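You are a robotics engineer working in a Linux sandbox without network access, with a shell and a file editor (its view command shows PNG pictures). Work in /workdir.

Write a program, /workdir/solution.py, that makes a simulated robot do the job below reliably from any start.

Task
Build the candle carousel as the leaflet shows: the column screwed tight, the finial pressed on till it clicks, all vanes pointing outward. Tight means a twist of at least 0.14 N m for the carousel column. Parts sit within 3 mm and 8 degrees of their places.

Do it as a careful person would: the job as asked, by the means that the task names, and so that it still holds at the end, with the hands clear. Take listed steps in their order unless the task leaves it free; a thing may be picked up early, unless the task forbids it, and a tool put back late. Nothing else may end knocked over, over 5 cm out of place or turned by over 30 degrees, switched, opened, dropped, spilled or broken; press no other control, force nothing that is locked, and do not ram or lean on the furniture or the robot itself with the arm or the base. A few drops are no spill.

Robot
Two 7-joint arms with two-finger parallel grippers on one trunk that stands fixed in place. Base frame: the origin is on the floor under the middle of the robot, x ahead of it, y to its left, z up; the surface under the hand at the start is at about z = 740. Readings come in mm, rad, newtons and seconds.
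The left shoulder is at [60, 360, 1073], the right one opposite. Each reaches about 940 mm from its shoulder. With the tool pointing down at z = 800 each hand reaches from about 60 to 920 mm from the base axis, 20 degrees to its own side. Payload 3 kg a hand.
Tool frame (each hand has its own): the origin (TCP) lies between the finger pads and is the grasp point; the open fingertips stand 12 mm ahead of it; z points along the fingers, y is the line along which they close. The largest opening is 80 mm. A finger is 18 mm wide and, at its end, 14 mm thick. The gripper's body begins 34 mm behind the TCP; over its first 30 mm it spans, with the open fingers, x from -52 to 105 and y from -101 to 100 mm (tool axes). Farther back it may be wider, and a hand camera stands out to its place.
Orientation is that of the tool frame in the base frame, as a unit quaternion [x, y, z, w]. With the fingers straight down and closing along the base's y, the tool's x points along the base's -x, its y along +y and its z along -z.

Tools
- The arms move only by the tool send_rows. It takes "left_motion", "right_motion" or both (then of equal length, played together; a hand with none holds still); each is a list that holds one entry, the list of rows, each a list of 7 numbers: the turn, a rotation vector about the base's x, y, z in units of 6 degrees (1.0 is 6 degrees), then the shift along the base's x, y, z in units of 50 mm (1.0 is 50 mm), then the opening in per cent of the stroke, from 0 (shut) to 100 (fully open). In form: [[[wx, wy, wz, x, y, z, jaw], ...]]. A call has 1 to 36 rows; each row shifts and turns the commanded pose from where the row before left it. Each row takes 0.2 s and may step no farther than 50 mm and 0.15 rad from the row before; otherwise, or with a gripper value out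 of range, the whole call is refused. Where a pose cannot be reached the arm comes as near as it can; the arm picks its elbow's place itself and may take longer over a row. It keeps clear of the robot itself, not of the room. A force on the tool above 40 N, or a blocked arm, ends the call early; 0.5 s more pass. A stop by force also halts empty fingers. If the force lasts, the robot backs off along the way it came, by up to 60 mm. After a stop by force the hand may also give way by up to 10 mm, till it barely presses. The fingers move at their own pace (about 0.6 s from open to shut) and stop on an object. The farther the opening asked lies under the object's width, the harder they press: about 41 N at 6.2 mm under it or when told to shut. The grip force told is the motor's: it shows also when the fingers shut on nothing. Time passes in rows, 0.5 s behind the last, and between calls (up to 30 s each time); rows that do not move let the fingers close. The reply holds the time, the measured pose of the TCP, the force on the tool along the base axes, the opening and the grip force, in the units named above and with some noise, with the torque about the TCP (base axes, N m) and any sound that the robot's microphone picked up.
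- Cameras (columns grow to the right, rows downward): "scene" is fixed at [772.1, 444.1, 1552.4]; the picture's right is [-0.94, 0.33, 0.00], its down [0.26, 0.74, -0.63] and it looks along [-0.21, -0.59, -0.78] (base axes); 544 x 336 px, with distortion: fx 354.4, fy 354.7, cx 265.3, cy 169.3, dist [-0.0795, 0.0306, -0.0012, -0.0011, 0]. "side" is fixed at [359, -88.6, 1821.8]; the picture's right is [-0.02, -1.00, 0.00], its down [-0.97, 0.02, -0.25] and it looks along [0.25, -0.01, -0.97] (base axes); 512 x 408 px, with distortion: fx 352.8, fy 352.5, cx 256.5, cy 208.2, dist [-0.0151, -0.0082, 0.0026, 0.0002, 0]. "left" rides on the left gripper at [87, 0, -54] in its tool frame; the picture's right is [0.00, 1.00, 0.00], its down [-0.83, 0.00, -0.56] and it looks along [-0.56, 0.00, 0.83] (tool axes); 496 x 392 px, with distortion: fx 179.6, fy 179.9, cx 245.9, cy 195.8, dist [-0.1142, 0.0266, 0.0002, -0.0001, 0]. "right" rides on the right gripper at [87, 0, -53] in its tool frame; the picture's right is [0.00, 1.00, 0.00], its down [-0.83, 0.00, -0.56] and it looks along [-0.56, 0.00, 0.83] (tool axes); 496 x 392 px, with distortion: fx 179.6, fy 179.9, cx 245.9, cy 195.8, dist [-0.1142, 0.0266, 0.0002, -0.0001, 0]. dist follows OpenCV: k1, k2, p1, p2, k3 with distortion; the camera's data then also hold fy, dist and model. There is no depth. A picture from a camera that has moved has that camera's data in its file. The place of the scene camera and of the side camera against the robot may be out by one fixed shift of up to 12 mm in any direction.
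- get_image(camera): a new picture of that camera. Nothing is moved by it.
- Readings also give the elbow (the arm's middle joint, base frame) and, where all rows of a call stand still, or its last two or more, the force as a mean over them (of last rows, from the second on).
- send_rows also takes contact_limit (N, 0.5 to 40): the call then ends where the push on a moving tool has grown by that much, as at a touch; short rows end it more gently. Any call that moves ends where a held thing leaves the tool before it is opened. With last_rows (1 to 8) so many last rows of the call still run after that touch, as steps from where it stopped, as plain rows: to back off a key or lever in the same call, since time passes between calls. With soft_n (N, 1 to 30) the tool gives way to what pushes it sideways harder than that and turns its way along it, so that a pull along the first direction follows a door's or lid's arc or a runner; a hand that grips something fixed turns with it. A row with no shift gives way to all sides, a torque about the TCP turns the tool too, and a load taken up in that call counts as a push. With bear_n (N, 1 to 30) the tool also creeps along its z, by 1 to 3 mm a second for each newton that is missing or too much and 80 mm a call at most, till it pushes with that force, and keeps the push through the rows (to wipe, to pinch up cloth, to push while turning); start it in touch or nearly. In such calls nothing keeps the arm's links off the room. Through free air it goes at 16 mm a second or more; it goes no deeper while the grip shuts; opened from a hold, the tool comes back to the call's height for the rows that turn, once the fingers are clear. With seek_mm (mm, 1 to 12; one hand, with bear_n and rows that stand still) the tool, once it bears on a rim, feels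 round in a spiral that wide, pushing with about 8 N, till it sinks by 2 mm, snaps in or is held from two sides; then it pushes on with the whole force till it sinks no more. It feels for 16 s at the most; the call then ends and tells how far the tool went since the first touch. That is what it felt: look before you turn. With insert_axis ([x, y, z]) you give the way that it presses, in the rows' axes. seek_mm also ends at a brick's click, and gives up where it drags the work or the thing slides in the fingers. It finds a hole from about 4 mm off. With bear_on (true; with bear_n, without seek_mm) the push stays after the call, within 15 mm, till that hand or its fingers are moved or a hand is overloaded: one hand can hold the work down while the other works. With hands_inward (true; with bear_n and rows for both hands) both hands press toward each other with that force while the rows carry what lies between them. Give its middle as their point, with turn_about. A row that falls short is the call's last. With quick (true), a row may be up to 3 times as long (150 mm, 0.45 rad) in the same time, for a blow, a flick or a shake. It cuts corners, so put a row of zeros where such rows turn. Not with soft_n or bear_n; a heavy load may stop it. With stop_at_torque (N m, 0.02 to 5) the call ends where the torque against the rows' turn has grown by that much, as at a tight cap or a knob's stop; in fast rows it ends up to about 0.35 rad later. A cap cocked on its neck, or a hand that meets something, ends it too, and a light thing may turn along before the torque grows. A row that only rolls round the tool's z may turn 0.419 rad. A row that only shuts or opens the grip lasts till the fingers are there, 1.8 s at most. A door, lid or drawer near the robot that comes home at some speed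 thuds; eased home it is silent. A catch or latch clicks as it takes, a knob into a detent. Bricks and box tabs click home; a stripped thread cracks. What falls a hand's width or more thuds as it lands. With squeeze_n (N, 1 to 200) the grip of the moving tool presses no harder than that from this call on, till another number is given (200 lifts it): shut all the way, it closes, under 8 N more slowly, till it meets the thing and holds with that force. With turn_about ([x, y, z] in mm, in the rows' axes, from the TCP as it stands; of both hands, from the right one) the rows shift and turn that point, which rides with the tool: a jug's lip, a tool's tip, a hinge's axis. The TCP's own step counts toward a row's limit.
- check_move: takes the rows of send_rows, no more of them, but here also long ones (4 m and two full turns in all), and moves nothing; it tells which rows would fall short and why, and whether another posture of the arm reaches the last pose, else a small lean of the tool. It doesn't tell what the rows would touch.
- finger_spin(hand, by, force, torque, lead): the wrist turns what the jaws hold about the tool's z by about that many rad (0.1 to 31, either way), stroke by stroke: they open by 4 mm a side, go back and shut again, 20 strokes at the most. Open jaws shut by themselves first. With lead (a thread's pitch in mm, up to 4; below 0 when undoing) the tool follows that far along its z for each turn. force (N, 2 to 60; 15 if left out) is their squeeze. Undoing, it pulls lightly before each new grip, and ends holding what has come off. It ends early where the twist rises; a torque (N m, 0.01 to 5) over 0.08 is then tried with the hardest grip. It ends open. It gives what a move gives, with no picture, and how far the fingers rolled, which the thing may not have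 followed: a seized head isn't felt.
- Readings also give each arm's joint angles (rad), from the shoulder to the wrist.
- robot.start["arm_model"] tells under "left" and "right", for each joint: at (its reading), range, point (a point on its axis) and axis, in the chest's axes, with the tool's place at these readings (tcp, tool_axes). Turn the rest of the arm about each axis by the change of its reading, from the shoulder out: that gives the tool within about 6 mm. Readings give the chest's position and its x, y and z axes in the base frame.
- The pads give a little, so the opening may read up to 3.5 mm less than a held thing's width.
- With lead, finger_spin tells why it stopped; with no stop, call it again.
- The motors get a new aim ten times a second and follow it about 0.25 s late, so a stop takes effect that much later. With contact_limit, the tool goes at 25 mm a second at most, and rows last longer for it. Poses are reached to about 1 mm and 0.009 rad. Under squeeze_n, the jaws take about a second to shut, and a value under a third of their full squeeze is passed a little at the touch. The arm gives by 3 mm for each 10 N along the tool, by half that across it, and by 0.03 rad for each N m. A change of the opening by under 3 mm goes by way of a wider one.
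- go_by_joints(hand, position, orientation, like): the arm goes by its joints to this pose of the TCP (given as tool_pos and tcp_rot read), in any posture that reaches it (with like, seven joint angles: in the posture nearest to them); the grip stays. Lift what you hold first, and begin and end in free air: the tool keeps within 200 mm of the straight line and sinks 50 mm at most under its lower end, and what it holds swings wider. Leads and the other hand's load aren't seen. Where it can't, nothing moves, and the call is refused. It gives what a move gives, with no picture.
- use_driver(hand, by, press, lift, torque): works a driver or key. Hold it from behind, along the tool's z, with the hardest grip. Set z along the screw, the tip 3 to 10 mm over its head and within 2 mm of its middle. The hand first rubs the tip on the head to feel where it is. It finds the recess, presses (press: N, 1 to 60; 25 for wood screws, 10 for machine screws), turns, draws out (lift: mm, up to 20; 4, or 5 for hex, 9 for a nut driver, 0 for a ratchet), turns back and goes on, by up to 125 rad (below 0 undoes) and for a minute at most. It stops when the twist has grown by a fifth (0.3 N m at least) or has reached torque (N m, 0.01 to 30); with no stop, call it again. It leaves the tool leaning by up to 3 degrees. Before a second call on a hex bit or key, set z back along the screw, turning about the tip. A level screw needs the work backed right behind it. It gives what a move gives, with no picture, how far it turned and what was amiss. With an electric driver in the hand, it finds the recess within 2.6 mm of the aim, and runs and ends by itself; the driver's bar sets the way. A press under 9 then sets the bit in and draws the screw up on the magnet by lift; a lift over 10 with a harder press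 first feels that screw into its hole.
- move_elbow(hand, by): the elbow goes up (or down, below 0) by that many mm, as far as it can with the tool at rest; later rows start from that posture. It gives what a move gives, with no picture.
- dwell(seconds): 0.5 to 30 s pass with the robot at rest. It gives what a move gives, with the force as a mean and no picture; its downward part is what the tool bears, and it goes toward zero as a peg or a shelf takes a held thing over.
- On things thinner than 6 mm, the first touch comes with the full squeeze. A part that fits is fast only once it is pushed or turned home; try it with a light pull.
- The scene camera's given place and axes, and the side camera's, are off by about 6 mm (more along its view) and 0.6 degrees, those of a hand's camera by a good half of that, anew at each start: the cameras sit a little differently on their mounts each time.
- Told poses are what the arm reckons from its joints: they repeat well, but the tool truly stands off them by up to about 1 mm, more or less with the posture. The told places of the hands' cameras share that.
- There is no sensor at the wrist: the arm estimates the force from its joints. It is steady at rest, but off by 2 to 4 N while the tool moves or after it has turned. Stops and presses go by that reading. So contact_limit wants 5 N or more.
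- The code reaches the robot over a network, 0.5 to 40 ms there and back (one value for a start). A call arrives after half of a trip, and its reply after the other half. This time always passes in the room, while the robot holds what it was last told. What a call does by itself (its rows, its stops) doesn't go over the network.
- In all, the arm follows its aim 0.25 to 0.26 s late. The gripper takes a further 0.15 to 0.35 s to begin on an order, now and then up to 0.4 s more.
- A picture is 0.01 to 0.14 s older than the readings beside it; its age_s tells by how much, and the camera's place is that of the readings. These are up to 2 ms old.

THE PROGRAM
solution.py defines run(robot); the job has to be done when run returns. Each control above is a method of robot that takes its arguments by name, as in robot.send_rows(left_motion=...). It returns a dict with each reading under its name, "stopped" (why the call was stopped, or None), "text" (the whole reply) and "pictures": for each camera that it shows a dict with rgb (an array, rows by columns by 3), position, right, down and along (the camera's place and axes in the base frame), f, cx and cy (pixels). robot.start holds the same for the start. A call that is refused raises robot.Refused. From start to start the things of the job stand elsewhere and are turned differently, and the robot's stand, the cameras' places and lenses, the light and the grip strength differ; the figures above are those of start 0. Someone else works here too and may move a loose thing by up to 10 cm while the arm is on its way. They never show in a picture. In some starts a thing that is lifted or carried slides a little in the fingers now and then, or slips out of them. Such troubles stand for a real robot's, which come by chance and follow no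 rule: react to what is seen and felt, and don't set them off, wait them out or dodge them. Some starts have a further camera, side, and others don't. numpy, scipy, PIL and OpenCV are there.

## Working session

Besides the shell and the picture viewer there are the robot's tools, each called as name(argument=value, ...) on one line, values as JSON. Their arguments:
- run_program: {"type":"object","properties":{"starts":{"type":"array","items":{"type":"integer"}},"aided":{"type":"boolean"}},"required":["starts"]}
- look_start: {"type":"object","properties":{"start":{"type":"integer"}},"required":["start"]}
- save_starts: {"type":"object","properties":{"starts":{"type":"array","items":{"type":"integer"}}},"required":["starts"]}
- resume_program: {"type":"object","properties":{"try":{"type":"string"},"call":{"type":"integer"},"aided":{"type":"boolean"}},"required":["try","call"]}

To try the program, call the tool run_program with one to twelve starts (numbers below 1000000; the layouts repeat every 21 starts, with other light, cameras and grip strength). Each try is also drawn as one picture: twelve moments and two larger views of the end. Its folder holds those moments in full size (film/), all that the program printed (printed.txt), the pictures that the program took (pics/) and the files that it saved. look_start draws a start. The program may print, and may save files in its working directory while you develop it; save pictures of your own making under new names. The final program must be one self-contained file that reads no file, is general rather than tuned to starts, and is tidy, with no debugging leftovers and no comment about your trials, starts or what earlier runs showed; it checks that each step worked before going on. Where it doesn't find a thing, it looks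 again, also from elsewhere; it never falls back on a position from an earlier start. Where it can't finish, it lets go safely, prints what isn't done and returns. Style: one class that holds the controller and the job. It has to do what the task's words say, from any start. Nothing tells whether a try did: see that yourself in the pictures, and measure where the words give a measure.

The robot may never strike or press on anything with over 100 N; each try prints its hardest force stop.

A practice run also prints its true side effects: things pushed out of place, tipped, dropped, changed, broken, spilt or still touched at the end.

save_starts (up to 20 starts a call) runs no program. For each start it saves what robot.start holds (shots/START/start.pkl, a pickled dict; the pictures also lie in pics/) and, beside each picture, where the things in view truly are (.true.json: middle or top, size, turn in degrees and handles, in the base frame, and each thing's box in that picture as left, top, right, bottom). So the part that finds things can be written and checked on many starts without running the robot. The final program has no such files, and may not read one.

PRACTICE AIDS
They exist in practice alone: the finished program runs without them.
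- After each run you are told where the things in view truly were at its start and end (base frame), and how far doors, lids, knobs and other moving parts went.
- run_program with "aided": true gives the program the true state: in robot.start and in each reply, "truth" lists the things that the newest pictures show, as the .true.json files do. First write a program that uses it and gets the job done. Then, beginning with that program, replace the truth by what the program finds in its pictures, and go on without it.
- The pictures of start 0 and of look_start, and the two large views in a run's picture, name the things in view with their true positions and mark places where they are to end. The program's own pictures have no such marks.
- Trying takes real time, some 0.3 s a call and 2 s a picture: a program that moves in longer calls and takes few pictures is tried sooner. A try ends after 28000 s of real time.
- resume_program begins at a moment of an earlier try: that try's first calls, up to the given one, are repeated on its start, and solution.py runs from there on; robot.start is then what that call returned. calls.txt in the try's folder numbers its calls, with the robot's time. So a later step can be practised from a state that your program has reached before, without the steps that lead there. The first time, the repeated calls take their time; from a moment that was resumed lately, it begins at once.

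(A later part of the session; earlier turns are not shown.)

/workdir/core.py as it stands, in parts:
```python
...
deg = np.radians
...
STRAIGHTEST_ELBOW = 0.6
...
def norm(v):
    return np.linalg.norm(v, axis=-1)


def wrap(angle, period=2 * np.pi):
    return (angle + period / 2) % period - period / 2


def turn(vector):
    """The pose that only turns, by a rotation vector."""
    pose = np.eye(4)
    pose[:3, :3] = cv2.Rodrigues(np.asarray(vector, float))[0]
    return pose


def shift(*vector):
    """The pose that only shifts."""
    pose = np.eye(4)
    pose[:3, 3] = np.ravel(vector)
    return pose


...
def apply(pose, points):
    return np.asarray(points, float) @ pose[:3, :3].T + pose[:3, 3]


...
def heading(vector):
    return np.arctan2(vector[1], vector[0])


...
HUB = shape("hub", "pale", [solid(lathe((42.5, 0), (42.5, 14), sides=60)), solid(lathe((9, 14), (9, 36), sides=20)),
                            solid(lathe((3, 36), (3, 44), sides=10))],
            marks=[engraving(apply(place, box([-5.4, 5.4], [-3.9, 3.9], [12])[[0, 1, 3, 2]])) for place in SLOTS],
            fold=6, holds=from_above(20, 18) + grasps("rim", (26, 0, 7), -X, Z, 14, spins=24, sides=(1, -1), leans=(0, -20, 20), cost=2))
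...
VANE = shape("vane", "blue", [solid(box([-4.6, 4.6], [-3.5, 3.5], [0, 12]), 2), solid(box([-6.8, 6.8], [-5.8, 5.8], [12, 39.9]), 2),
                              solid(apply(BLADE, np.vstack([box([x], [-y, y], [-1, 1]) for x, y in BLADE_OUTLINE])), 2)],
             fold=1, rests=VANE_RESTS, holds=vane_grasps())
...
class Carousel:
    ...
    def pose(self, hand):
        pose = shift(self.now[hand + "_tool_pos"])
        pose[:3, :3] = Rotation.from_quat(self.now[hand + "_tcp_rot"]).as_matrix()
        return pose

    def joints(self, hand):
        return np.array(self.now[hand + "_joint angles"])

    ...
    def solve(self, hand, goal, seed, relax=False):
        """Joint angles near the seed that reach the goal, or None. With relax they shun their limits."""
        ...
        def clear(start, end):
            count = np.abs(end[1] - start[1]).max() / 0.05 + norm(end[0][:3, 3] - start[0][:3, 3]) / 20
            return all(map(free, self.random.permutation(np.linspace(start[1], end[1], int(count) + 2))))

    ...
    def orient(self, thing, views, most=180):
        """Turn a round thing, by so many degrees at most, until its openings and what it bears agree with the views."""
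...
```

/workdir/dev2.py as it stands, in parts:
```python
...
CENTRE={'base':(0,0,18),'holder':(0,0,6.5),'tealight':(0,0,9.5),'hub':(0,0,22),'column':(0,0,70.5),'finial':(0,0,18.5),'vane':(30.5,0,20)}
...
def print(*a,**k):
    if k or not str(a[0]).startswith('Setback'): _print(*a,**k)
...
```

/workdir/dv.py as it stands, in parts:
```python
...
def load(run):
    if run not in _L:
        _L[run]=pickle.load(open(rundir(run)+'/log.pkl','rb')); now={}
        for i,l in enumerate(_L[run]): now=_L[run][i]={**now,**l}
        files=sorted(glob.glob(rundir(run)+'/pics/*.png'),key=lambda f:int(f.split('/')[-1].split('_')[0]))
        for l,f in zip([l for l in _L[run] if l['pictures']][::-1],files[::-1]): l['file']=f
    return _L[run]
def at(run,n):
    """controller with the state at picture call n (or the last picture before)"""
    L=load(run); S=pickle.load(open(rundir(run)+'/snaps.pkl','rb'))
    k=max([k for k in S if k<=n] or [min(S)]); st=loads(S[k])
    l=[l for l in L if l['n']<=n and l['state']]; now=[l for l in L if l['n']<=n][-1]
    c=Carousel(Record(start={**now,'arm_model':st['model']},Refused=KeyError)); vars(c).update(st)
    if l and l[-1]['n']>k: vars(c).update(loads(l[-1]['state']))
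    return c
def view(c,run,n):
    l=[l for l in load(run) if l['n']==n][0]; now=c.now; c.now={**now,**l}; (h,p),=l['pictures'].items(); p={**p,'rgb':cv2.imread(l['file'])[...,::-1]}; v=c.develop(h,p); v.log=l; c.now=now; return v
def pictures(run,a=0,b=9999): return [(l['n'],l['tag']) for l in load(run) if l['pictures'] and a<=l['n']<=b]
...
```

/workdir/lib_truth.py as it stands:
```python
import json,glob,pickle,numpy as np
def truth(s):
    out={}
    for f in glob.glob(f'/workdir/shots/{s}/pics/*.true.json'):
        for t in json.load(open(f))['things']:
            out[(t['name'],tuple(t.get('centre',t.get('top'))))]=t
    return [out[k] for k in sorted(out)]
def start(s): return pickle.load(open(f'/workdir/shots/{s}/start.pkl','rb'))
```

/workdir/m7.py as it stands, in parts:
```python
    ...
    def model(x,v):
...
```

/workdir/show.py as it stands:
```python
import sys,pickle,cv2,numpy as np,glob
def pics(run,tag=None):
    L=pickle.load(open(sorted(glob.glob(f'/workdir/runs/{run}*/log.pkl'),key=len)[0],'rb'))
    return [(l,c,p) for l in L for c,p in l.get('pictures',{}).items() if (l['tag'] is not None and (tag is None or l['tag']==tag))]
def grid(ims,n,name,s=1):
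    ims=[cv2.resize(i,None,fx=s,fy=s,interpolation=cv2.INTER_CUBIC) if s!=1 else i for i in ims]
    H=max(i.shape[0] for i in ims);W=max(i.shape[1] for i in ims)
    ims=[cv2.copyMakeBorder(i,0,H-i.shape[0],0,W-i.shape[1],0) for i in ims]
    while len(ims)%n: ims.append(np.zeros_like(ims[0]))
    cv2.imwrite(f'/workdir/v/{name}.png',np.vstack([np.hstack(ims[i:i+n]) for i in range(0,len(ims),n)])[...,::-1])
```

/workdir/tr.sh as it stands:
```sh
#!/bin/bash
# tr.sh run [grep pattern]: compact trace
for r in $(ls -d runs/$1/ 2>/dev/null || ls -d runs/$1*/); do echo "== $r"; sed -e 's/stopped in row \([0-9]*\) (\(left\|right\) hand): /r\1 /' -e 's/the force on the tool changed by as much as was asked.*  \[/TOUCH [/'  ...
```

```bash
cd /workdir && cat dev2.py | head -150; grep -n "def judge" -A48 src/20_vision*
```

```text
import pickle, time, traceback, io, base64, zlib
np.set_printoptions(precision=1, suppress=True, linewidth=200)
KINDS = {k.name: k for k in (BASE, HOLDER, TEALIGHT, COLUMN, HUB, FINIAL, VANE, RACK, LEAFLET)}
NAMES={'base':'carousel base','holder':'tealight holder','tealight':'tall tealight','hub':'vane hub','column':'carousel column','finial':'red finial','vane':'blue vane'}
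CENTRE={'base':(0,0,18),'holder':(0,0,6.5),'tealight':(0,0,9.5),'hub':(0,0,22),'column':(0,0,70.5),'finial':(0,0,18.5),'vane':(30.5,0,20)}
class _P(pickle.Pickler):
    def persistent_id(s, o): return o.name if isinstance(o, Record) and hasattr(o, 'solids') and hasattr(o, 'name') else None
class _U(pickle.Unpickler):
    def persistent_load(s, n): return KINDS[n]
def dumps(o): b = io.BytesIO(); _P(b).dump(o); return b.getvalue()
def loads(b): return _U(io.BytesIO(b)).load()
STATE = ('aim','jaw','camera','held','things','places','clutter','table','base','tight','model','busy','streak','clicked','presses')
RESUME = None
class Dev(Carousel):
    def __init__(s, robot):
        s.log=[]; s.n=0; s.depth=0; s.out=open('trace.txt','w'); s.t0=time.time(); s.snaps={}; s.stack=[]
        if RESUME:
            s.n, blob = RESUME; st = loads(zlib.decompress(base64.b64decode(blob))); robot.start['arm_model'] = st['model']
        super().__init__(robot)
        if RESUME: vars(s).update(st)
    def say(s,*a): print('%4d %4.0f '%(s.n,s.now['clock'])+' '*s.depth+' '.join(map(str,a)),file=s.out,flush=True)
    def twist(s,hand): return s.now[hand + '_wrist_torque'] @ s.pose(hand)[:3, 2]
    def snap(s): return dumps({k:getattr(s,k) for k in STATE if hasattr(s,k)})
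    def call(s, control, **a):
        try: r=super().call(control, **a); s.n+=1
        except s.robot.Refused as e:
            s.say('REFUSED',str(e)[:80],*([s.joints(a['hand']),np.array(a['like'])] if 'like' in a else [])); raise
        pics={c:{**p,'rgb':None} for c,p in r['pictures'].items()} if control=='get_image' else {}
        s.log.append({**{k:v for k,v in r.items() if k!='text'},'n':s.n,'tag':'/'.join(s.stack) if pics else None,'control':control,'args':a,'pictures':pics,
                      'state':dumps({k:getattr(s,k) for k in STATE if k not in('clutter','table','model') and hasattr(s,k)}) if pics else None})
        if r['stopped'] or r.get('heard'):
            h=a.get('hand') or ('left' if 'left_motion' in a else 'right')
            s.say('!',control,(r['stopped'] or '')[:90],r.get('heard') or '',s.pose(h)[:3,3],'F',r[h+'_ft_force'])
        return r
    def terr(s,t):
        C=[x for x in s.now.get('truth',[]) if x['name']==NAMES.get(t.kind.name)]
        if not C: return ''
        p=apply(t.pose,CENTRE[t.kind.name]); x=min(C,key=lambda x:norm(p-x['centre']))
        return 'err %s tilt %.0f/%s'%(p-x['centre'],np.degrees(np.arccos(np.clip(t.pose[2,2],-1,1))),x.get('tilt'))
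    def glimpse(s,t,views,slack):
        b=apply(t.pose,t.kind.middle); r=super().glimpse(t,views,slack)
        s.say('locate' if r else 'MISSED',t.kind.name,len(views),'%.2f/%.2f'%(s.judge(t,views).score,s.judge(t,views[-1:]).score),'moved',apply(t.pose,t.kind.middle)-b,s.terr(t)); return r
    def roll(s,h,angle,*a,**k):
        z=s.pose(h)[2,3]; r=super().roll(h,angle,*a,**k)
        if angle>0: s.say('rolled %.1f z %.1f %+.1f'%(angle,s.pose(h)[2,3],s.pose(h)[2,3]-z),'F',s.now[h+'_ft_force'][2],'tz %.2f'%s.twist(h),[(x['centre'][2],x['yaw']) for x in s.now.get('truth',[]) if 'carousel' in x['name']])
        return r
    def look(s,h): s.last=super().look(h); return s.last
    def check_hold(s,h):
        t=s.held[h]
        try: super().check_hold(h)
        finally:
            view=s.last
            o=inverse(t.grasp.pose)@t.hold
            s.say('hold',h,'%.2f'%s.judge(t,[view]).score,'op',s.opening(h),'off',o[:3,3],np.degrees(difference(np.eye(4),o)[1]),s.terr(t))
    def calibrate(s,*a):
        if not RESUME: super().calibrate(*a)
    def list_places(s):
        if not RESUME: super().list_places()
    def make_room(s):
        if not RESUME: super().make_room()
    def save(s): pickle.dump(s.log,open('log.pkl','wb')); pickle.dump(s.snaps,open('snaps.pkl','wb'))
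def _brief(x):
    if isinstance(x,str): return x
    if isinstance(x,Record) and hasattr(x,'grasp') and hasattr(x,'tool'): return '%s%s'%(getattr(x.grasp,'family',None) and x.grasp.family[:4] or (x.grasp.pose[:3,3].round(),round(x.grasp.width),round(x.opening)),'%.1f'%x.total)
    if isinstance(x,Record) and hasattr(x,'kind'): return x.kind.name+(str(apply(x.pose,x.kind.middle).round().astype(int)) if hasattr(x,'pose') else '')
    return ''
def _trace(name):
    inner=getattr(Dev,name)
    def f(s,*a,**k):
        if name=='mount': s.snaps[s.n]=s.snap(); s.save()
        s.say(name,*map(_brief,a)); s.depth+=1; s.stack.append(name)
        try:
            if name=='mount' and STOP(s,a[0]): raise KeyboardInterrupt
            r=inner(s,*a,**k)
            if name=='survey': s.say(*['%s %.2f%s'%(_brief(t),t.score,'T'*getattr(t,'tumbled',0)) for t in s.things if t.score<.7 or t.kind is VANE])
            if name=='search': s.say('->',_brief(a[0]),r and len(r),'T'*a[0].tumbled,'%.2f'%a[0].score,s.terr(a[0]))
            return r
        except RuntimeError as e:
            if not hasattr(e,'told'): e.told=1; s.say('SETBACK',e)
            raise
        finally: s.depth-=1; s.stack.pop()
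    setattr(Dev,name,f)
for _n in 'survey make_room mount search find_carousel take put_down set_aside pass_on insert screw regrip index_hub confirm audit'.split(): _trace(_n)
_settle=Dev.settle
def _s(s,h,goal,*a):
    _settle(s,h,goal,*a); s.say('settled',difference(s.pose(h),goal)[0])
Dev.settle=_s
_line=Dev.line
def _l(s,h,goal,*a,**k):
    r=_line(s,h,goal,*a,**k)
    if 'contact_limit' in k and s.stack[-1:]==['insert'] and a and a[0]<20: s.say('pressed',r,'short',difference(goal,s.pose(h))[0],'z %.1f'%s.held[h].pose[2,3],'F',s.now[h+'_ft_force'])
    return r
Dev.line=_l
def STOP(s,place): return False
_print=print
def print(*a,**k):
    if k or not str(a[0]).startswith('Setback'): _print(*a,**k)
def run(robot):
    s=Dev(robot)
    try: s.build()
    except KeyboardInterrupt: print('stopped as planned')
    except Exception: print(traceback.format_exc()[-1200:])
    s.say('end, wall %.0f'%(time.time()-s.t0)); s.snaps[s.n]=s.snap(); s.save()
135:    def judge(self, thing, views):
136-        """How well the pictures bear a pose out: by colour and edges, by the marks alone, and whether they deny it."""
137-        colour, edge, marked, expected = [], [], [], []
138-        for view in views:
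139-            edges = self.edges(thing, view)
140-            expected.append(edges.expected)
141-            if len(edges.points):
142-                pixels, normals = edges.pixels[edges.outline], edges.normals[edges.outline]
143-                tint = view.tints[thing.kind.contrast]
144-                colour += list(ramp(sample(tint, pixels - 1.2 * normals) - sample(tint, pixels + 2.2 * normals), 0, 1))
145-                offset, contrast = strongest_edges(view, edges, 1.5, thing.kind.contrast)
146-                found = ramp(contrast, 0.04, 0.2) * (1 - ramp(np.abs(offset), 0.3, 1.2))
147-                edge += list(found[edges.outline])
148-                marked += list(found[edges.marked])
149-        count = max(len(colour), 0.5 * max(expected), 1)
150-        total = (sum(colour) + sum(edge)) / 2
151-        return Record(score=total / count, colour=sum(colour) / count, marks=sum(marked) / max(len(marked), 10),
152-                      denied=len(colour) > 15 and total < 0.3 * len(colour))
153-
154-    def covered(self, view, things=()):
155-        """The pixels taken up by the hands and by the given things."""
156-        mask = np.zeros(view.rgb.shape[:2], np.uint8)
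157-        for pose, part in view.blinds + [(thing.pose, part) for thing in things for part in thing.kind.solids]:
158-            points = part.corners
159-            if len(points) == 8:
160-                points = np.linspace(points[:, None], points[None], 17).reshape(-1, 3)
161-            points = apply(pose, points)
162-            points = points[unit(points - view.pose[:3, 3]) @ view.pose[:3, 2] > 0.3]
163-            if len(points) > 2:
164-                cv2.fillConvexPoly(mask, cv2.convexHull(np.int32(project(view, points) * 8)), 1, shift=3)
165-        return cv2.dilate(mask, np.ones((3, 3), np.uint8)) > 0
166-
167-    def beyond_table(self, view):
168-        """The pixels whose rays miss the table."""
169-        height, width = view.rgb.shape[:2]
170-        spots = onto_level(view, box(np.arange(4, height, 8), np.arange(4, width, 8), [0])[:, 1::-1], TABLE)
171-        missed = KDTree(self.table).query(spots)[0].reshape(len(range(4, height, 8)), -1) > 10
172-        return cv2.resize(np.float32(missed), (width, height)) > 0.5
173-
174-    def misfit(self, kind, poses, fields):
175-        """A rough cost for many poses: the corners should lie in the colour, the outermost on its border."""
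176-        points = np.einsum("nij,kj->nki", poses[:, :3, :3], kind.core) + poses[:, None, :3, 3]
177-        total = np.maximum(0, TABLE - 2 - points[..., 2].min(1)) / 5
178-        for view, field in fields:
179-            pixels = project(view, points).astype(np.float32)
180-            outside, inside, hidden = np.moveaxis(sample(field, pixels, 1.0), -1, 0)
181-            extreme = np.argmax(pixels @ COMPASS, 1)
182-            loose = np.take_along_axis((inside + outside) * (1 - hidden), extreme, 1).mean(1)
183-            total = total + ((outside - 0.7) * (1 - hidden)).mean(1) + loose
```

```bash
cd /workdir && cat > a.py <<'E'
from dv import *
run='029_start71'
ims=[]
for n,tag in pictures(run,513,523)+pictures(run,576,586):
    c=at(run,n); v=view(c,run,n); ims.append(np.uint8(v.rgb*255)); print(n,tag,[np.round(np.degrees(heading(np.array(x['centre'])-[775,-54,0]))) for x in v.log['truth'] if 'vane' in x['name'] and x['centre'][2]>880])
grid(ims,3,'a')
E
python3 a.py
```

```text
513 mount/insert [np.float64(90.0), np.float64(114.0)]
521 mount/confirm [np.float64(90.0), np.float64(73.0)]
576 mount/insert [np.float64(90.0), np.float64(74.0), np.float64(132.0)]
584 mount/confirm [np.float64(90.0), np.float64(28.0), np.float64(88.0)]
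```

```bash
cd /workdir && cat > a.py <<'E'
from dv import *
import sys,time
def herr(c,v):
    hub=[p for p in c.places if p.kind is HUB][0].thing
    T=[np.array(x['centre']) for x in v.log['truth'] if x['name']=='blue vane' and x['centre'][2]>885 and norm(np.array(x['centre'][:2])-hub.pose[:2,3])<75 and x['centre'][2]<910]
    M=[apply(p.thing.pose,CENTRE['vane']) for p in c.places if p.kind is VANE and p.thing]
    return max(min(abs(np.degrees(wrap(heading(t-hub.pose[:3,3])-heading(m-hub.pose[:3,3])))) for t in T) for m in M) if T and M else -1, len(T), len(M)
for run in sys.argv[1:]:
    L=load(run); out=[]
    P=[l for l in L if l['pictures']]
    groups=[]
    for l in P:
        if l['tag']=='mount/confirm':
            if groups and l['n']-groups[-1][-1]<=3: groups[-1].append(l['n'])
            else: groups.append([l['n']])
    for g in groups:
        c=at(run,g[0])
        if not any(p.thing and p.kind is VANE for p in c.places): continue
        r=[]
        for most in (24,180):
            c=at(run,g[0]); V=[view(c,run,n) for n in g]
            hub=[p for p in c.places if p.kind is HUB][0].thing
            e0=herr(c,V[-1]); t=time.time()
            c.orient(hub,V,most=most); r.append('%.0f'%herr(c,V[-1])[0])
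        out.append('%d:%d/%d(%d) %.0f>%s %.0fs'%(g[0],e0[2],e0[1],len(g),e0[0],','.join(r),time.time()-t))
    print(run,' | '.join(out),flush=True)
    _L=None; import dv; dv._L.clear()
E
(python3 a.py 029_start71 029_start52 029_start53 029_start54 029_start55 029_start56 029_start57 029_start58 029_start59 029_start60 029_start67 029_start69 > o1.txt 2>&1 &) ; python3 a.py 028_start4{0,1,2,3,4,5,6,7,8,9} 028_start50 028_start51 > o2.txt 2>&1; sleep 20; cat o1.txt o2.txt
```

```text
029_start71 521:1/1(1) 1>1,1 1s | 584:2/2(1) 61>60,0 2s | 651:3/3(2) 60>60,60 4s | 817:4/4(2) 63>62,61 6s | 911:5/5(2) 60>58,0 6s | 1196:6/6(2) 1>0,0 7s
029_start52 491:1/1(2) 0>0,0 2s | 610:2/2(2) 0>0,0 3s | 708:3/3(2) 0>0,0 4s | 780:4/4(2) 1>0,0 5s | 918:5/5(2) 0>1,1 6s | 983:6/6(2) 1>0,0 7s
029_start53 503:1/1(2) 0>0,0 2s | 573:2/2(2) 0>1,1 3s | 640:3/3(2) 0>0,0 4s | 710:4/4(2) 0>0,0 5s | 784:5/5(2) 1>0,0 6s | 855:6/6(2) 1>1,1 7s
029_start54 449:1/1(2) 0>1,1 2s | 520:2/2(2) 2>0,0 3s | 590:3/3(2) 2>1,1 4s | 672:4/4(2) 3>1,1 5s | 737:5/5(2) 2>1,1 5s | 873:6/6(2) 1>0,0 6s
029_start55 573:1/1(2) 0>0,0 2s | 640:2/2(2) 1>0,0 3s | 706:3/3(2) 1>1,1 4s | 773:4/4(2) 3>1,1 5s | 839:5/5(2) 1>1,1 5s | 910:6/6(2) 2>1,1 7s
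029_start56 525:1/1(2) 0>0,0 2s | 592:2/2(2) 1>1,1 3s | 684:3/3(2) 2>1,1 4s | 753:4/4(2) 1>1,1 4s | 818:5/5(2) 1>1,1 5s | 888:6/6(2) 1>1,1 7s
029_start57 464:1/1(2) 1>2,2 2s | 532:2/2(2) 1>1,1 3s | 600:3/3(2) 2>1,1 4s | 677:4/4(2) 2>0,0 4s | 767:5/5(2) 1>1,1 6s | 859:6/6(2) 2>1,1 6s
029_start58 540:1/1(2) 1>1,1 2s | 608:2/2(2) 2>1,1 3s | 674:3/3(2) 1>1,1 4s | 748:4/4(2) 1>1,1 4s | 878:5/5(2) 2>1,1 6s | 950:6/6(2) 2>1,1 6s
029_start59 509:1/1(2) 2>1,1 2s | 574:2/2(2) 1>0,0 3s | 641:3/3(2) 1>0,0 4s | 713:4/4(2) 3>1,1 4s | 781:5/5(2) 1>1,1 5s | 848:6/6(2) 0>1,1 7s
029_start60 527:1/1(2) 0>0,0 2s | 594:2/2(2) 2>0,0 3s | 660:3/3(2) 1>1,1 4s | 727:4/4(2) 1>1,1 5s | 816:5/5(2) 2>1,1 6s | 1102:6/6(2) 0>1,1 7s
029_start67 456:1/1(2) 1>0,0 2s | 524:2/2(2) 2>1,1 3s | 613:3/3(2) 3>1,1 4s | 803:4/4(2) 1>0,0 5s | 870:5/5(2) 1>1,1 6s | 957:6/6(2) 2>0,0 7s
029_start69 536:1/1(2) 0>1,1 2s | 606:2/2(2) 2>1,1 3s | 672:3/3(2) 0>1,1 4s | 744:4/4(2) 2>1,1 5s | 812:5/5(2) 0>1,1 6s | 907:6/6(2) 1>1,1 7s
028_start40 508:1/1(2) 1>1,1 2s | 575:2/2(2) 3>0,0 3s | 642:3/3(2) 1>1,1 5s | 709:4/4(2) 1>1,1 6s | 805:5/5(2) 2>1,1 6s | 959:6/6(2) 2>1,1 7s
028_start41 472:1/1(2) 1>0,0 2s | 540:2/2(2) 1>1,1 3s | 607:3/3(2) 1>1,1 4s | 678:4/4(2) 2>1,1 5s | 746:5/5(2) 2>1,1 6s | 819:6/6(2) 1>1,1 7s
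028_start42 512:1/1(2) 1>0,0 2s | 579:2/2(2) 0>0,0 3s | 645:3/3(2) 3>1,1 4s | 721:4/4(2) 1>0,0 5s | 797:5/5(2) 1>1,1 5s | 864:6/6(2) 1>1,1 7s
028_start43 546:1/1(2) 2>0,0 2s | 614:2/2(2) 2>1,1 3s | 680:3/3(2) 1>0,0 4s | 746:4/4(2) 2>0,0 5s | 816:5/5(2) 2>1,1 5s | 884:6/6(2) 1>1,1 6s
028_start44 446:1/1(2) 0>0,0 2s | 514:2/2(2) 0>0,0 3s | 586:3/3(2) 3>1,1 4s | 652:4/4(2) 1>1,1 4s | 724:5/5(2) 1>1,1 5s | 795:6/6(2) 0>0,0 7s
028_start45 634:1/1(2) 1>1,1 2s | 713:2/2(2) 1>1,1 3s | 780:3/3(2) 3>2,2 3s | 847:4/4(2) 2>1,1 4s | 917:5/5(2) 2>1,1 5s | 984:6/6(2) 1>1,1 7s
028_start46 640:1/1(2) 1>1,1 2s | 707:2/2(2) 1>0,0 3s | 782:3/3(2) 1>0,0 4s | 851:4/4(2) 3>1,1 4s | 921:5/5(2) 2>1,1 5s | 1008:6/6(2) 1>0,0 6s
028_start47 513:1/1(2) 0>0,0 2s | 582:2/2(2) 1>1,1 3s | 649:3/3(2) 0>1,1 4s | 716:4/4(2) 1>1,1 4s | 782:5/5(2) 1>0,0 5s | 874:6/6(2) 1>1,1 6s
028_start48 681:1/1(2) 0>0,0 2s | 751:2/2(2) 1>1,1 3s | 817:3/3(2) 1>0,0 4s | 889:4/4(2) 2>1,1 4s | 956:5/5(2) 2>1,1 5s | 1050:6/6(2) 2>1,1 7s
028_start49 513:1/1(2) 0>1,1 2s | 552:2/2(2) 0>1,1 3s | 618:3/3(2) 1>1,1 4s | 687:4/4(2) 2>1,1 5s | 754:5/5(2) 2>1,1 6s | 821:6/6(2) 1>1,1 7s
028_start50 512:1/1(2) 1>0,0 2s | 581:2/2(2) 0>0,0 3s | 828:3/3(2) 1>1,1 4s | 900:4/4(2) 1>1,1 5s | 1047:5/5(2) 2>1,1 6s | 1187:6/6(2) 1>1,1 7s
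028_start51 513:1/1(2) 1>1,1 2s | 583:2/2(2) 2>0,0 3s | 652:3/3(2) 1>0,0 4s | 718:4/4(2) 1>1,1 5s | 785:5/5(2) 1>0,0 6s | 878:6/6(2) 1>0,0 7s
```

```bash
cd /workdir; ./tr.sh 029_start71 . 200 | awk '($1>=511 && $1<=522) || ($1>=573 && $1<=586)'; cat > a.py <<'E'
from dv import *
run='029_start71'
for l in load(run):
    if 512<=l['n']<=521 or 575<=l['n']<=584:
        a=l['args']; m=a.get('right_motion')
        print(l['n'],l['control'],l['right_tool_pos'],l['right_tcp_rot'],l['right_opening'],l['right_joint angles'][6],l['stopped'], (len(m[0]),np.array(m[0])[:,:6].sum(0)*[6,6,6,50,50,50]) if m else '',[round(np.degrees(heading(np.array(x['centre'])-[775,-54,0]))) for x in l.get('truth',[]) if x['name']=='blue vane' and x['centre'][2]>880])
E
python3 a.py; grep -n "def wrap" -A5 src/05_math*; cat src/10_motion*
```

```text
 511 685 settled [-0.1 -0.2 0. ]
 512 688 pressed False short [0.5 0.6 3.5] z 881.4 F [-1.7, -0.9, 3.0]
 513 688 hold right 0.00 op 11.3 off [-0.1 0. 0.1] [0. 1.6 0. ] err [-0.5 0.7 -0.6] tilt 1/1
 513 688 index_hub right vane
 517 697 confirm right vane
 521 700 locate hub 1 0.90/0.90 moved [-0.5 0.1 0. ] err [-0.2 -0.6 -0.5] tilt 1/1
 521 700 locate vane 1 0.96/0.96 moved [-0.9 0.4 0. ] err [-0.6 -0.4 -1.6] tilt 5/6
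 521 700 mount vane
 521 700 take right vane[471 101 750] ('ends', 0, 1, 0)3.0
 574 772 settled [-0.2 -0.3 -0.3]
 575 774 pressed True short [-0.5 0.3 4. ] z 881.2 F [-1.0, 0.9, 1.4]
 576 774 hold right 0.04 op 11.3 off [-0.4 0. -0.1] [0. 1.4 0. ] err [-0.3 0.4 -0.4] tilt 1/2
 576 774 index_hub right vane
 580 784 confirm right vane
 584 787 locate hub 1 0.93/0.93 moved [-0.2 0.4 0. ] err [0.3 -0.4 -0.5] tilt 2/2
 584 787 locate vane 1 0.90/0.90 moved [0.4 1.1 0. ] err [0.3 1. -1.8] tilt 5/5
 584 787 mount vane
 584 787 take right vane[629 -565 751] ('ends', 0, 1, 0)1.8
512 send_rows [762.4, -23.8, 919.8] [0.843, -0.538, 0.009, 0.011] 11.3 -1.548 None (9, array([  0.  ,   0.  ,   0.  ,  -0.16,  -0.04, -20.5 ])) [114]
513 get_image [762.4, -23.8, 919.8] [0.843, -0.538, 0.009, 0.011] 11.3 -1.548 None  [114]
514 send_rows [761.8, -24.3, 920.5] [0.843, -0.538, 0.008, 0.011] 11.3 -1.55 None (2, array([0.  , 0.  , 0.  , 0.  , 0.  , 4.46])) [115]
515 send_rows [788.4, -25.6, 921.5] [-0.517, 0.856, -0.001, -0.009] 11.3 -0.672 None (12, array([  0.  ,  -0.  , -60.51,  32.15,  -3.21,   0.  ])) [64]
516 send_rows [788.6, -25.2, 921.4] [-0.517, 0.856, -0.002, -0.008] 15.1 -0.672 None (3, array([0., 0., 0., 0., 0., 0.])) [65]
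517 dwell [788.6, -25.2, 921.4] [-0.517, 0.856, -0.002, -0.008] 15.1 -0.672 None  [65]
518 send_rows [782.1, -24.3, 921.5] [-0.572, 0.82, -0.004, -0.006] 15.1 -0.803 None (2, array([ 0.38, -0.45,  7.74, -5.43,  2.43,  0.6 ])) [73]
519 send_rows [782.4, -24.2, 921.1] [-0.572, 0.82, -0.004, -0.006] 21.1 -0.805 None (3, array([0., 0., 0., 0., 0., 0.])) [73]
520 send_rows [781.8, -24.2, 975.7] [-0.572, 0.82, -0.004, -0.006] 21.1 -0.792 None (3, array([ 0.  ,  0.  ,  0.  ,  0.64,  0.64, 54.99])) [73]
521 get_image [781.8, -24.2, 975.7] [-0.572, 0.82, -0.004, -0.006] 21.1 -0.792 None  [73]
575 send_rows [752.7, -28.6, 919.8] [0.913, -0.408, 0.017, 0.015] 11.3 -1.817 stopped in row 9 (right hand): the force on the tool changed by as much as was asked; the commanded pose now lies on the row's line, as far along as the tool got (9, array([ -0.  ,  -0.  ,  -0.  ,   0.09,  -0.53, -20.49])) [74, 132]
576 get_image [752.7, -28.6, 919.8] [0.913, -0.408, 0.017, 0.015] 11.3 -1.817 None  [74, 132]
577 send_rows [752.5, -28.9, 919.9] [0.913, -0.408, 0.016, 0.014] 11.3 -1.819 None (1, array([0., 0., 0., 0., 0., 1.])) [74, 132]
578 send_rows [784.6, -23.3, 920.9] [-0.571, 0.821, -0.007, -0.016] 11.3 -0.789 None (15, array([ -0.  ,   0.  , -77.12,  42.1 ,   1.94,   0.  ])) [13, 71]
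579 send_rows [785.0, -22.8, 920.9] [-0.569, 0.822, -0.004, -0.014] 15.1 -0.785 None (3, array([0., 0., 0., 0., 0., 0.])) [13, 71]
580 dwell [785.0, -22.8, 920.9] [-0.569, 0.822, -0.004, -0.014] 15.1 -0.785 None  [13, 71]
581 send_rows [774.0, -20.9, 920.2] [-0.672, 0.741, -0.011, -0.008] 15.1 -1.026 None (3, array([ 0.68, -0.63, 14.66, -9.8 ,  3.86,  0.1 ])) [28, 88]
582 send_rows [774.1, -20.9, 920.1] [-0.672, 0.741, -0.009, -0.013] 21.1 -1.028 None (3, array([0., 0., 0., 0., 0., 0.])) [28, 88]
583 send_rows [774.8, -19.6, 974.5] [-0.672, 0.741, -0.009, -0.014] 21.1 -1.033 None (3, array([ 0.  ,  0.  ,  0.  ,  1.02,  1.24, 54.98])) [28, 88]
584 get_image [774.8, -19.6, 974.5] [-0.672, 0.741, -0.009, -0.014] 21.1 -1.033 None  [28, 88]
11:def wrap(angle, period=2 * np.pi):
12-    return (angle + period / 2) % period - period / 2
13-
14-
15-def turn(vector):
16-    """The pose that only turns, by a rotation vector."""


class Carousel:
    """The controller of both arms and the job that they do.

    A step that goes wrong raises RuntimeError; the job then frees the hands, looks again and goes on.
    """

    def __init__(self, robot):
        self.robot = robot
        self.now = robot.start
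        self.model = robot.start["arm_model"]
        self.aim = {hand: self.pose(hand) for hand in HANDS}
        self.jaw = {hand: 80.0 for hand in HANDS}
        self.camera = {hand: CAMERA_MOUNT for hand in HANDS}
        self.held = {hand: None for hand in HANDS}
        self.busy = {hand: False for hand in HANDS}
        self.random = np.random.default_rng(0)
        self.things = []
        self.places = []
        self.clutter = np.zeros((0, 3))
        self.table = np.zeros((0, 3))
        self.base = Record(kind=BASE, thing=None, on=None)
        self.tight = False
        self.clicked = False
        self.presses = 0
        self.streak = 0

    # ---------------------------------------------------------------- readings

    def pose(self, hand):
        pose = shift(self.now[hand + "_tool_pos"])
        pose[:3, :3] = Rotation.from_quat(self.now[hand + "_tcp_rot"]).as_matrix()
        return pose

    def joints(self, hand):
        return np.array(self.now[hand + "_joint angles"])

    def opening(self, hand):
        return self.now[hand + "_opening"]

    def call(self, control, **arguments):
        reply = getattr(self.robot, control)(**arguments)
        self.now = {**self.now, **reply}
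        self.clicked |= "snap" in str(reply.get("heard"))
        for hand, thing in self.held.items():
            if thing:
                thing.pose = self.pose(hand) @ inverse(thing.hold)
        return reply

    def move(self, control, hand, reached, /, **arguments):
        """Make a call that moves a hand; returns whether it ended at the touch or twist that was asked for."""
        stopped = self.call(control, **arguments)["stopped"]
        self.aim[hand] = self.pose(hand) if stopped else reached
        if stopped and "left the tool" in stopped:
            if self.held[hand]:
                raise RuntimeError(f"the {self.lose(hand).kind.name} slipped out")
            if control == "send_rows":
                return False
        if stopped and "asked" not in stopped:
            raise RuntimeError(f"the {hand} hand was stopped: {stopped}")
        return bool(stopped)

    # -------------------------------------------------------------- kinematics

    def forward(self, hand, joints):
        """The tool pose, and a point on each joint's axis with that axis."""
        model = self.model[hand]
        pose = shift(self.now["chest position"])
        points, axes = np.empty((7, 3)), np.empty((7, 3))
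        for i, (point, axis, at) in enumerate(zip(model["point"], model["axis"], model["at"])):
            points[i], axes[i] = apply(pose, point), pose[:3, :3] @ axis
            step = turn(np.multiply(axis, joints[i] - at))
            step[:3, 3] = point - step[:3, :3] @ point
            pose = pose @ step
        tool = shift(model["tcp"])
        tool[:3, :3] = np.transpose(model["tool_axes"])
        return pose @ tool, points, axes

    def shoulder(self, hand):
        return np.add(self.now["chest position"], self.model[hand]["point"][0])

    def solve(self, hand, goal, seed, relax=False):
        """Joint angles near the seed that reach the goal, or None. With relax they shun their limits."""
        low, high = np.transpose(self.model[hand]["range"]) + [[0.1], [-0.1]]
        low[3] = STRAIGHTEST_ELBOW
        joints = np.clip(seed, low, high)
        for step in range(40):
            pose, points, axes = self.forward(hand, joints)
            move, rotation = difference(pose, goal)
            error = np.r_[move / 400, rotation]
            easing = relax and step < 15
            if norm(error) < 1e-3 and not easing:
                return joints
            jacobian = np.c_[np.cross(axes, pose[:3, 3] - points) / 400, axes].T
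            pseudo = jacobian.T @ np.linalg.inv(jacobian @ jacobian.T + 1e-3 * np.eye(6))
            change = pseudo @ error
            if easing:
                push = np.maximum(0, low + 0.4 - joints) - np.maximum(0, joints - high + 0.4)
                wish = push - 0.3 * joints * [0, 0, 1, 0, 0.3, 0, 0]
                change += wish - pseudo @ jacobian @ wish
            joints = np.clip(joints + change * min(1, 0.5 / np.abs(change).max()), low, high)
        return None

    def strain(self, hand, joints):
        """How awkward a posture is, and how far from the present one."""
        low, high = np.transpose(self.model[hand]["range"])
        low[3], low[5] = STRAIGHTEST_ELBOW - 0.25, 0.0
        cramp = np.maximum(0, 0.5 - np.minimum(joints - low, high - joints))
        return 3 * cramp.sum() + 0.5 * abs(joints[2]) + 0.1 * abs(joints[4]) + 0.1 * np.abs(joints - self.joints(hand)).max()

    def postures(self, hand, goal):
        """Joint angles that reach the goal, the most comfortable first."""
        offset = apply(goal, -200 * Z) - self.shoulder(hand)
        swing = heading(offset) * self.model[hand]["axis"][0][2]
        found = [self.solve(hand, goal, np.array([swing, 0.1, 0, 2.0, 0, 1.1, wrist]), relax=True) for wrist in (-2.4, 0.8)]
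        return sorted((joints for joints in found if joints is not None), key=lambda joints: self.strain(hand, joints))

    # ------------------------------------------------------------------ motion

    def rows(self, hand, rows, **options):
        """Play rows of (rotation vector, shift) at the hand's present jaw order."""
        motion = [[*map(float, np.r_[rotation / deg(6), move / 50]), self.jaw[hand] / 0.8] for rotation, move in rows]
        reached = self.aim[hand].copy()
        for rotation, move in rows:
            reached[:3, :3] = turn(rotation)[:3, :3] @ reached[:3, :3]
            reached[:3, 3] += move
        return self.move("send_rows", hand, reached, **{hand + "_motion": [motion]}, **options)

    def line(self, hand, goal, speed=150, **options):
        """Move in a straight line; returns whether a touch ended the move."""
        move, rotation = difference(self.aim[hand], goal)
        count = int(max(1, np.ceil(norm(move) / (speed * 0.2)), np.ceil(norm(rotation) / 0.1)))
        return any(self.rows(hand, [(rotation / count, move / count)] * min(36, count - first), **options)
                   for first in range(0, count, 36))

    def settle(self, hand, goal, speed=60):
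        """Move in a straight line, and then take out what the arm stays off its goal."""
        self.line(hand, goal, speed)
        for _ in range(6):
            move, rotation = difference(self.pose(hand), goal)
            if norm(move[:2]) < 0.5 or norm(move) > 3:
                break
            self.rows(hand, [(0.7 * rotation, 0.7 * move)])
            self.aim[hand] = goal

    def grip(self, hand, opening, squeeze=200):
        self.jaw[hand] = float(opening)
        self.rows(hand, [STILL] * 3, squeeze_n=squeeze)

    def swing(self, hand, goal, joints):
        """Go by the joints, in halves where the way is long, bent or refused; False if even a short way is refused."""
        line = np.linspace(self.aim[hand][:3, 3], goal[:3, 3], 30)
        postures = np.linspace(self.joints(hand), joints, 9)
        poses = [self.forward(hand, posture)[0] for posture in postures]
        sweep = np.abs(postures[-1] - postures[0]).max()
        if sweep < 2.8 and all(norm(line - pose[:3, 3]).min() < 150 and pose[2, 3] > line[:, 2].min() - 35 for pose in poses):
            try:
                self.move("go_by_joints", hand, goal, position=goal[:3, 3].tolist(), like=joints.tolist(),
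                          orientation=Rotation.from_matrix(goal[:3, :3]).as_quat().tolist(), hand=hand)
                return True
            except self.robot.Refused:
                if sweep < 0.3:
                    return False
        return self.swing(hand, poses[4], postures[4]) and self.swing(hand, goal, joints)
```

```bash
cd /workdir
cat > a.py <<'E'
from dv import *
run='029_start71'
c=at(run,576)
L={l['n']:l for l in load(run)}
for n in (514,515,577,578): print(n,np.array(L[n]['right_joint angles']))
print(STRAIGHTEST_ELBOW, c.model['right']['range'])
hub=[p for p in c.places if p.kind is HUB][0].thing; ce=hub.pose[:3,3]
for a in range(0,-90,-8):
    print(a,c.solve('right',shift(ce)@turn(Z*deg(a))@shift(-ce)@c.pose('right'),c.joints('right')))
E
python3 a.py
cat > b.py <<'E'
# how often does a send_rows call end far from its aim with no stop and little force?
from dv import *
import dv,sys
for run in sys.argv[1:]:
    L=load(run); out=[]
    for p,l in zip(L,L[1:]):
        if l.get('control')=='send_rows' and not l['stopped']:
            h='left' if 'left_motion' in l['args'] else 'right'
            m=np.array(l['args'][h+'_motion'][0]); d=m[:,3:6].sum(0)*50
            e=np.array(l[h+'_tool_pos'])-p[h+'_tool_pos']-d
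            if norm(e[:2])>4 or abs(e[2])>8: out.append('%d %s%s'%(l['n'],h[0],e.round()))
    print(run,*out); dv._L.clear()
E
python3 b.py 029_start{52,53,54,55,56,57,58,59,60,67,69,71} 028_start{40,41,42,43,44,45,46,47,48,49,50,51}
```

```text
514 [ 0.46  0.95 -0.02  1.   -0.01  1.21 -1.55]
515 [ 0.46  1.23 -0.1   0.48  0.09  1.45 -0.67]
577 [ 0.45  0.88  0.02  1.12 -0.06  1.15 -1.82]
578 [ 0.46  1.26 -0.1   0.42  0.07  1.49 -0.79]
0.6 [[-2.86234, 2.86234], [-1.72788, 1.72788], [-2.86234, 2.86234], [0.10472, 3.03687], [-2.86234, 2.86234], [-0.57596, 3.12414], [-3.64774, 2.07694]]
0 [ 0.45  0.88  0.02  1.11 -0.06  1.15 -1.82]
-8 [ 0.46  0.91 -0.    1.06 -0.04  1.18 -1.69]
-16 [ 0.47  0.94 -0.03  1.   -0.02  1.21 -1.56]
-24 [ 0.48  0.98 -0.05  0.93  0.    1.25 -1.43]
-32 [ 0.49  1.02 -0.07  0.86  0.02  1.29 -1.3 ]
-40 [ 0.49  1.07 -0.09  0.77  0.05  1.33 -1.17]
-48 [ 0.49  1.14 -0.11  0.65  0.07  1.39 -1.03]
-56 None
-64 None
-72 None
-80 None
-88 None
029_start52
029_start53
029_start54
029_start55
029_start56
029_start57
029_start58
029_start59
029_start60 1000 r[-0. -6. -4.]
029_start67
029_start69
029_start71 515 r[-6.  2.  1.] 578 r[-10.   4.   1.] 993 r[ 2. -0. 22.] 1064 r[ 2. -0. 22.]
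028_start40
028_start41
028_start42
028_start43
028_start44
028_start45
028_start46
028_start47
028_start48
028_start49
028_start50 276 r[-1.  4. -1.] 285 r[ 2. -4. -1.] 917 r[ 2. -9. -4.]
028_start51
```

```bash
cd /workdir && cat > solution.py <<'E'
import numpy as np
from scipy.spatial.transform import Rotation
def run(robot):
    p=np.array(robot.start['right_tool_pos']); c=np.array([775,-54,p[2]])
    A=np.linspace(0,-np.radians(77),16); P=[c+Rotation.from_rotvec([0,0,a]).apply(p-c) for a in A]
    rows=[[0,0,float((A[1]-A[0])/np.radians(6)),*map(float,(b-a)/50),0] for a,b in zip(P,P[1:])]
    print(robot.check_move(right_motion=[rows])['text'][:600])
    r=robot.send_rows(right_motion=[rows])
    print([k for k in r if k not in robot.start]); print(r['text'][:1200])
E
```

```text
(no output)
```

resume_program(try="029_start71", call=577, aided=true)

```text
start 71: the program ran to its end; ended at 779 s after 2 calls; force stops 0; side effects: carousel vane is still touched; picture: runs/030_start71/film.png
truly, at the start (base frame, mm): carousel base middle [774.0, -52.0, 758.0], turned 176.0 degrees; tealight holder middle [530.0, 15.0, 746.0], turned 20.0 degrees; tall tealight middle [636.0, 45.0, 749.0], turned -180.0 degrees; tealight holder middle [830.0, 92.0, 746.0], turned -179.0 degrees; tall tealight middle [529.0, 191.0, 749.0], turned -67.0 degrees; tealight holder middle [506.0, -130.0, 746.0], turned -111.0 degrees; tall tealight middle [688.0, 192.0, 749.0], turned 147.0 degrees; vane hub middle [619.0, -285.0, 762.0], turned -87.0 degrees; blue vane middle [623.0, -399.0, 751.0], turned -138.0 degrees; blue vane middle [653.0, -166.0, 751.0], turned -95.0 degrees; blue vane middle [697.0, -585.0, 751.0], turned 66.0 degrees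; blue vane middle [925.0, -497.0, 751.0], turned -52.0 degrees; blue vane middle [813.0, -475.0, 757.0], turned 46.0 degrees; blue vane middle [628.0, -565.0, 751.0], turned -92.0 degrees; carousel column middle [430.0, -222.0, 811.0], turned -171.0 degrees; red finial middle [499.0, -364.0, 758.0], turned -176.0 degrees
truly, at the end (base frame, mm): carousel base middle [775.0, -54.0, 758.0], turned 174.0 degrees; tealight holder middle [728.0, -20.0, 767.0], turned 26.0 degrees; tall tealight middle [828.0, -31.0, 773.0], turned -149.0 degrees; tealight holder middle [828.0, -30.0, 767.0], turned 177.0 degrees; tall tealight middle [770.0, -112.0, 773.0], turned -60.0 degrees; tealight holder middle [770.0, -112.0, 767.0], turned -118.0 degrees; tall tealight middle [729.0, -21.0, 773.0], turned 141.0 degrees; vane hub middle [775.0, -55.0, 903.0], turned -162.0 degrees; blue vane middle [835.0, -34.0, 901.0], turned 18.0 degrees; blue vane middle [789.0, 6.0, 903.0], turned 75.0 degrees; blue vane middle [697.0, -585.0, 751.0], turned 66.0 degrees; blue vane middle [925.0, -497.0, 751.0], turned -52.0 degrees; blue vane middle [813.0, -475.0, 757.0], turned 46.0 degrees; blue vane middle [628.0, -565.0, 751.0], turned -92.0 degrees; carousel column middle [775.0, -54.0, 835.0], turned -166.0 degrees; red finial middle [776.0, -54.0, 936.0], turned 94.0 degrees
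right hand would fall short: row 12, 14 (row 12: the arm is stretched; short by 5.0 mm and 0.087 rad; no clear posture reaches the last pose from here; it does with the tool turned by [0.419, -0.297, 0.0] rad about the base axes)
['right hand out of reach, approached as far as the arm can']
clock: 778.6
left_tool_pos: [399.9, 499.8, 1080.0]
left_tcp_rot: [0.002, 1.0, 0.0, -0.001]
left_ft_force: [0.3, 1.4, -1.5]
left_wrist_torque: [-0.41, 0.1, -0.24]
left_opening: 17.5
left_finger_force: 0.1
left_joint angles: [-0.382, -0.569, -0.007, 2.601, -0.005, 1.112, -0.389]
left_elbow: [-34.1, 322.9, 1384.1]
right_tool_pos: [782.2, -22.3, 921.0]
right_tcp_rot: [-0.609, 0.793, -0.007, -0.021]
right_ft_force: [0.7, 4.8, -3.7]
right_wrist_torque: [-0.09, 0.03, 0.21]
right_opening: 11.3
right_finger_force: 43.1
right_joint angles: [0.466, 1.241, -0.086, 0.457, 0.059, 1.482, -0.88]
right_elbow: [354.1, -220.2, 1098.0]
right hand out of reach, approached as far as the arm can: row 12 (row 12: the arm is stretched; short by 5.0 mm and 0.087 rad)
right joints allow a turn about the tool's z of: [2.967, -2.793]
chest position: [-0.0, 0.1, 1073.1]
chest axes: [[1.0, 0.0, 0.0], [0.0, 1.0, -0.0001], [0.0, 0.0001, 1.0]]
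```

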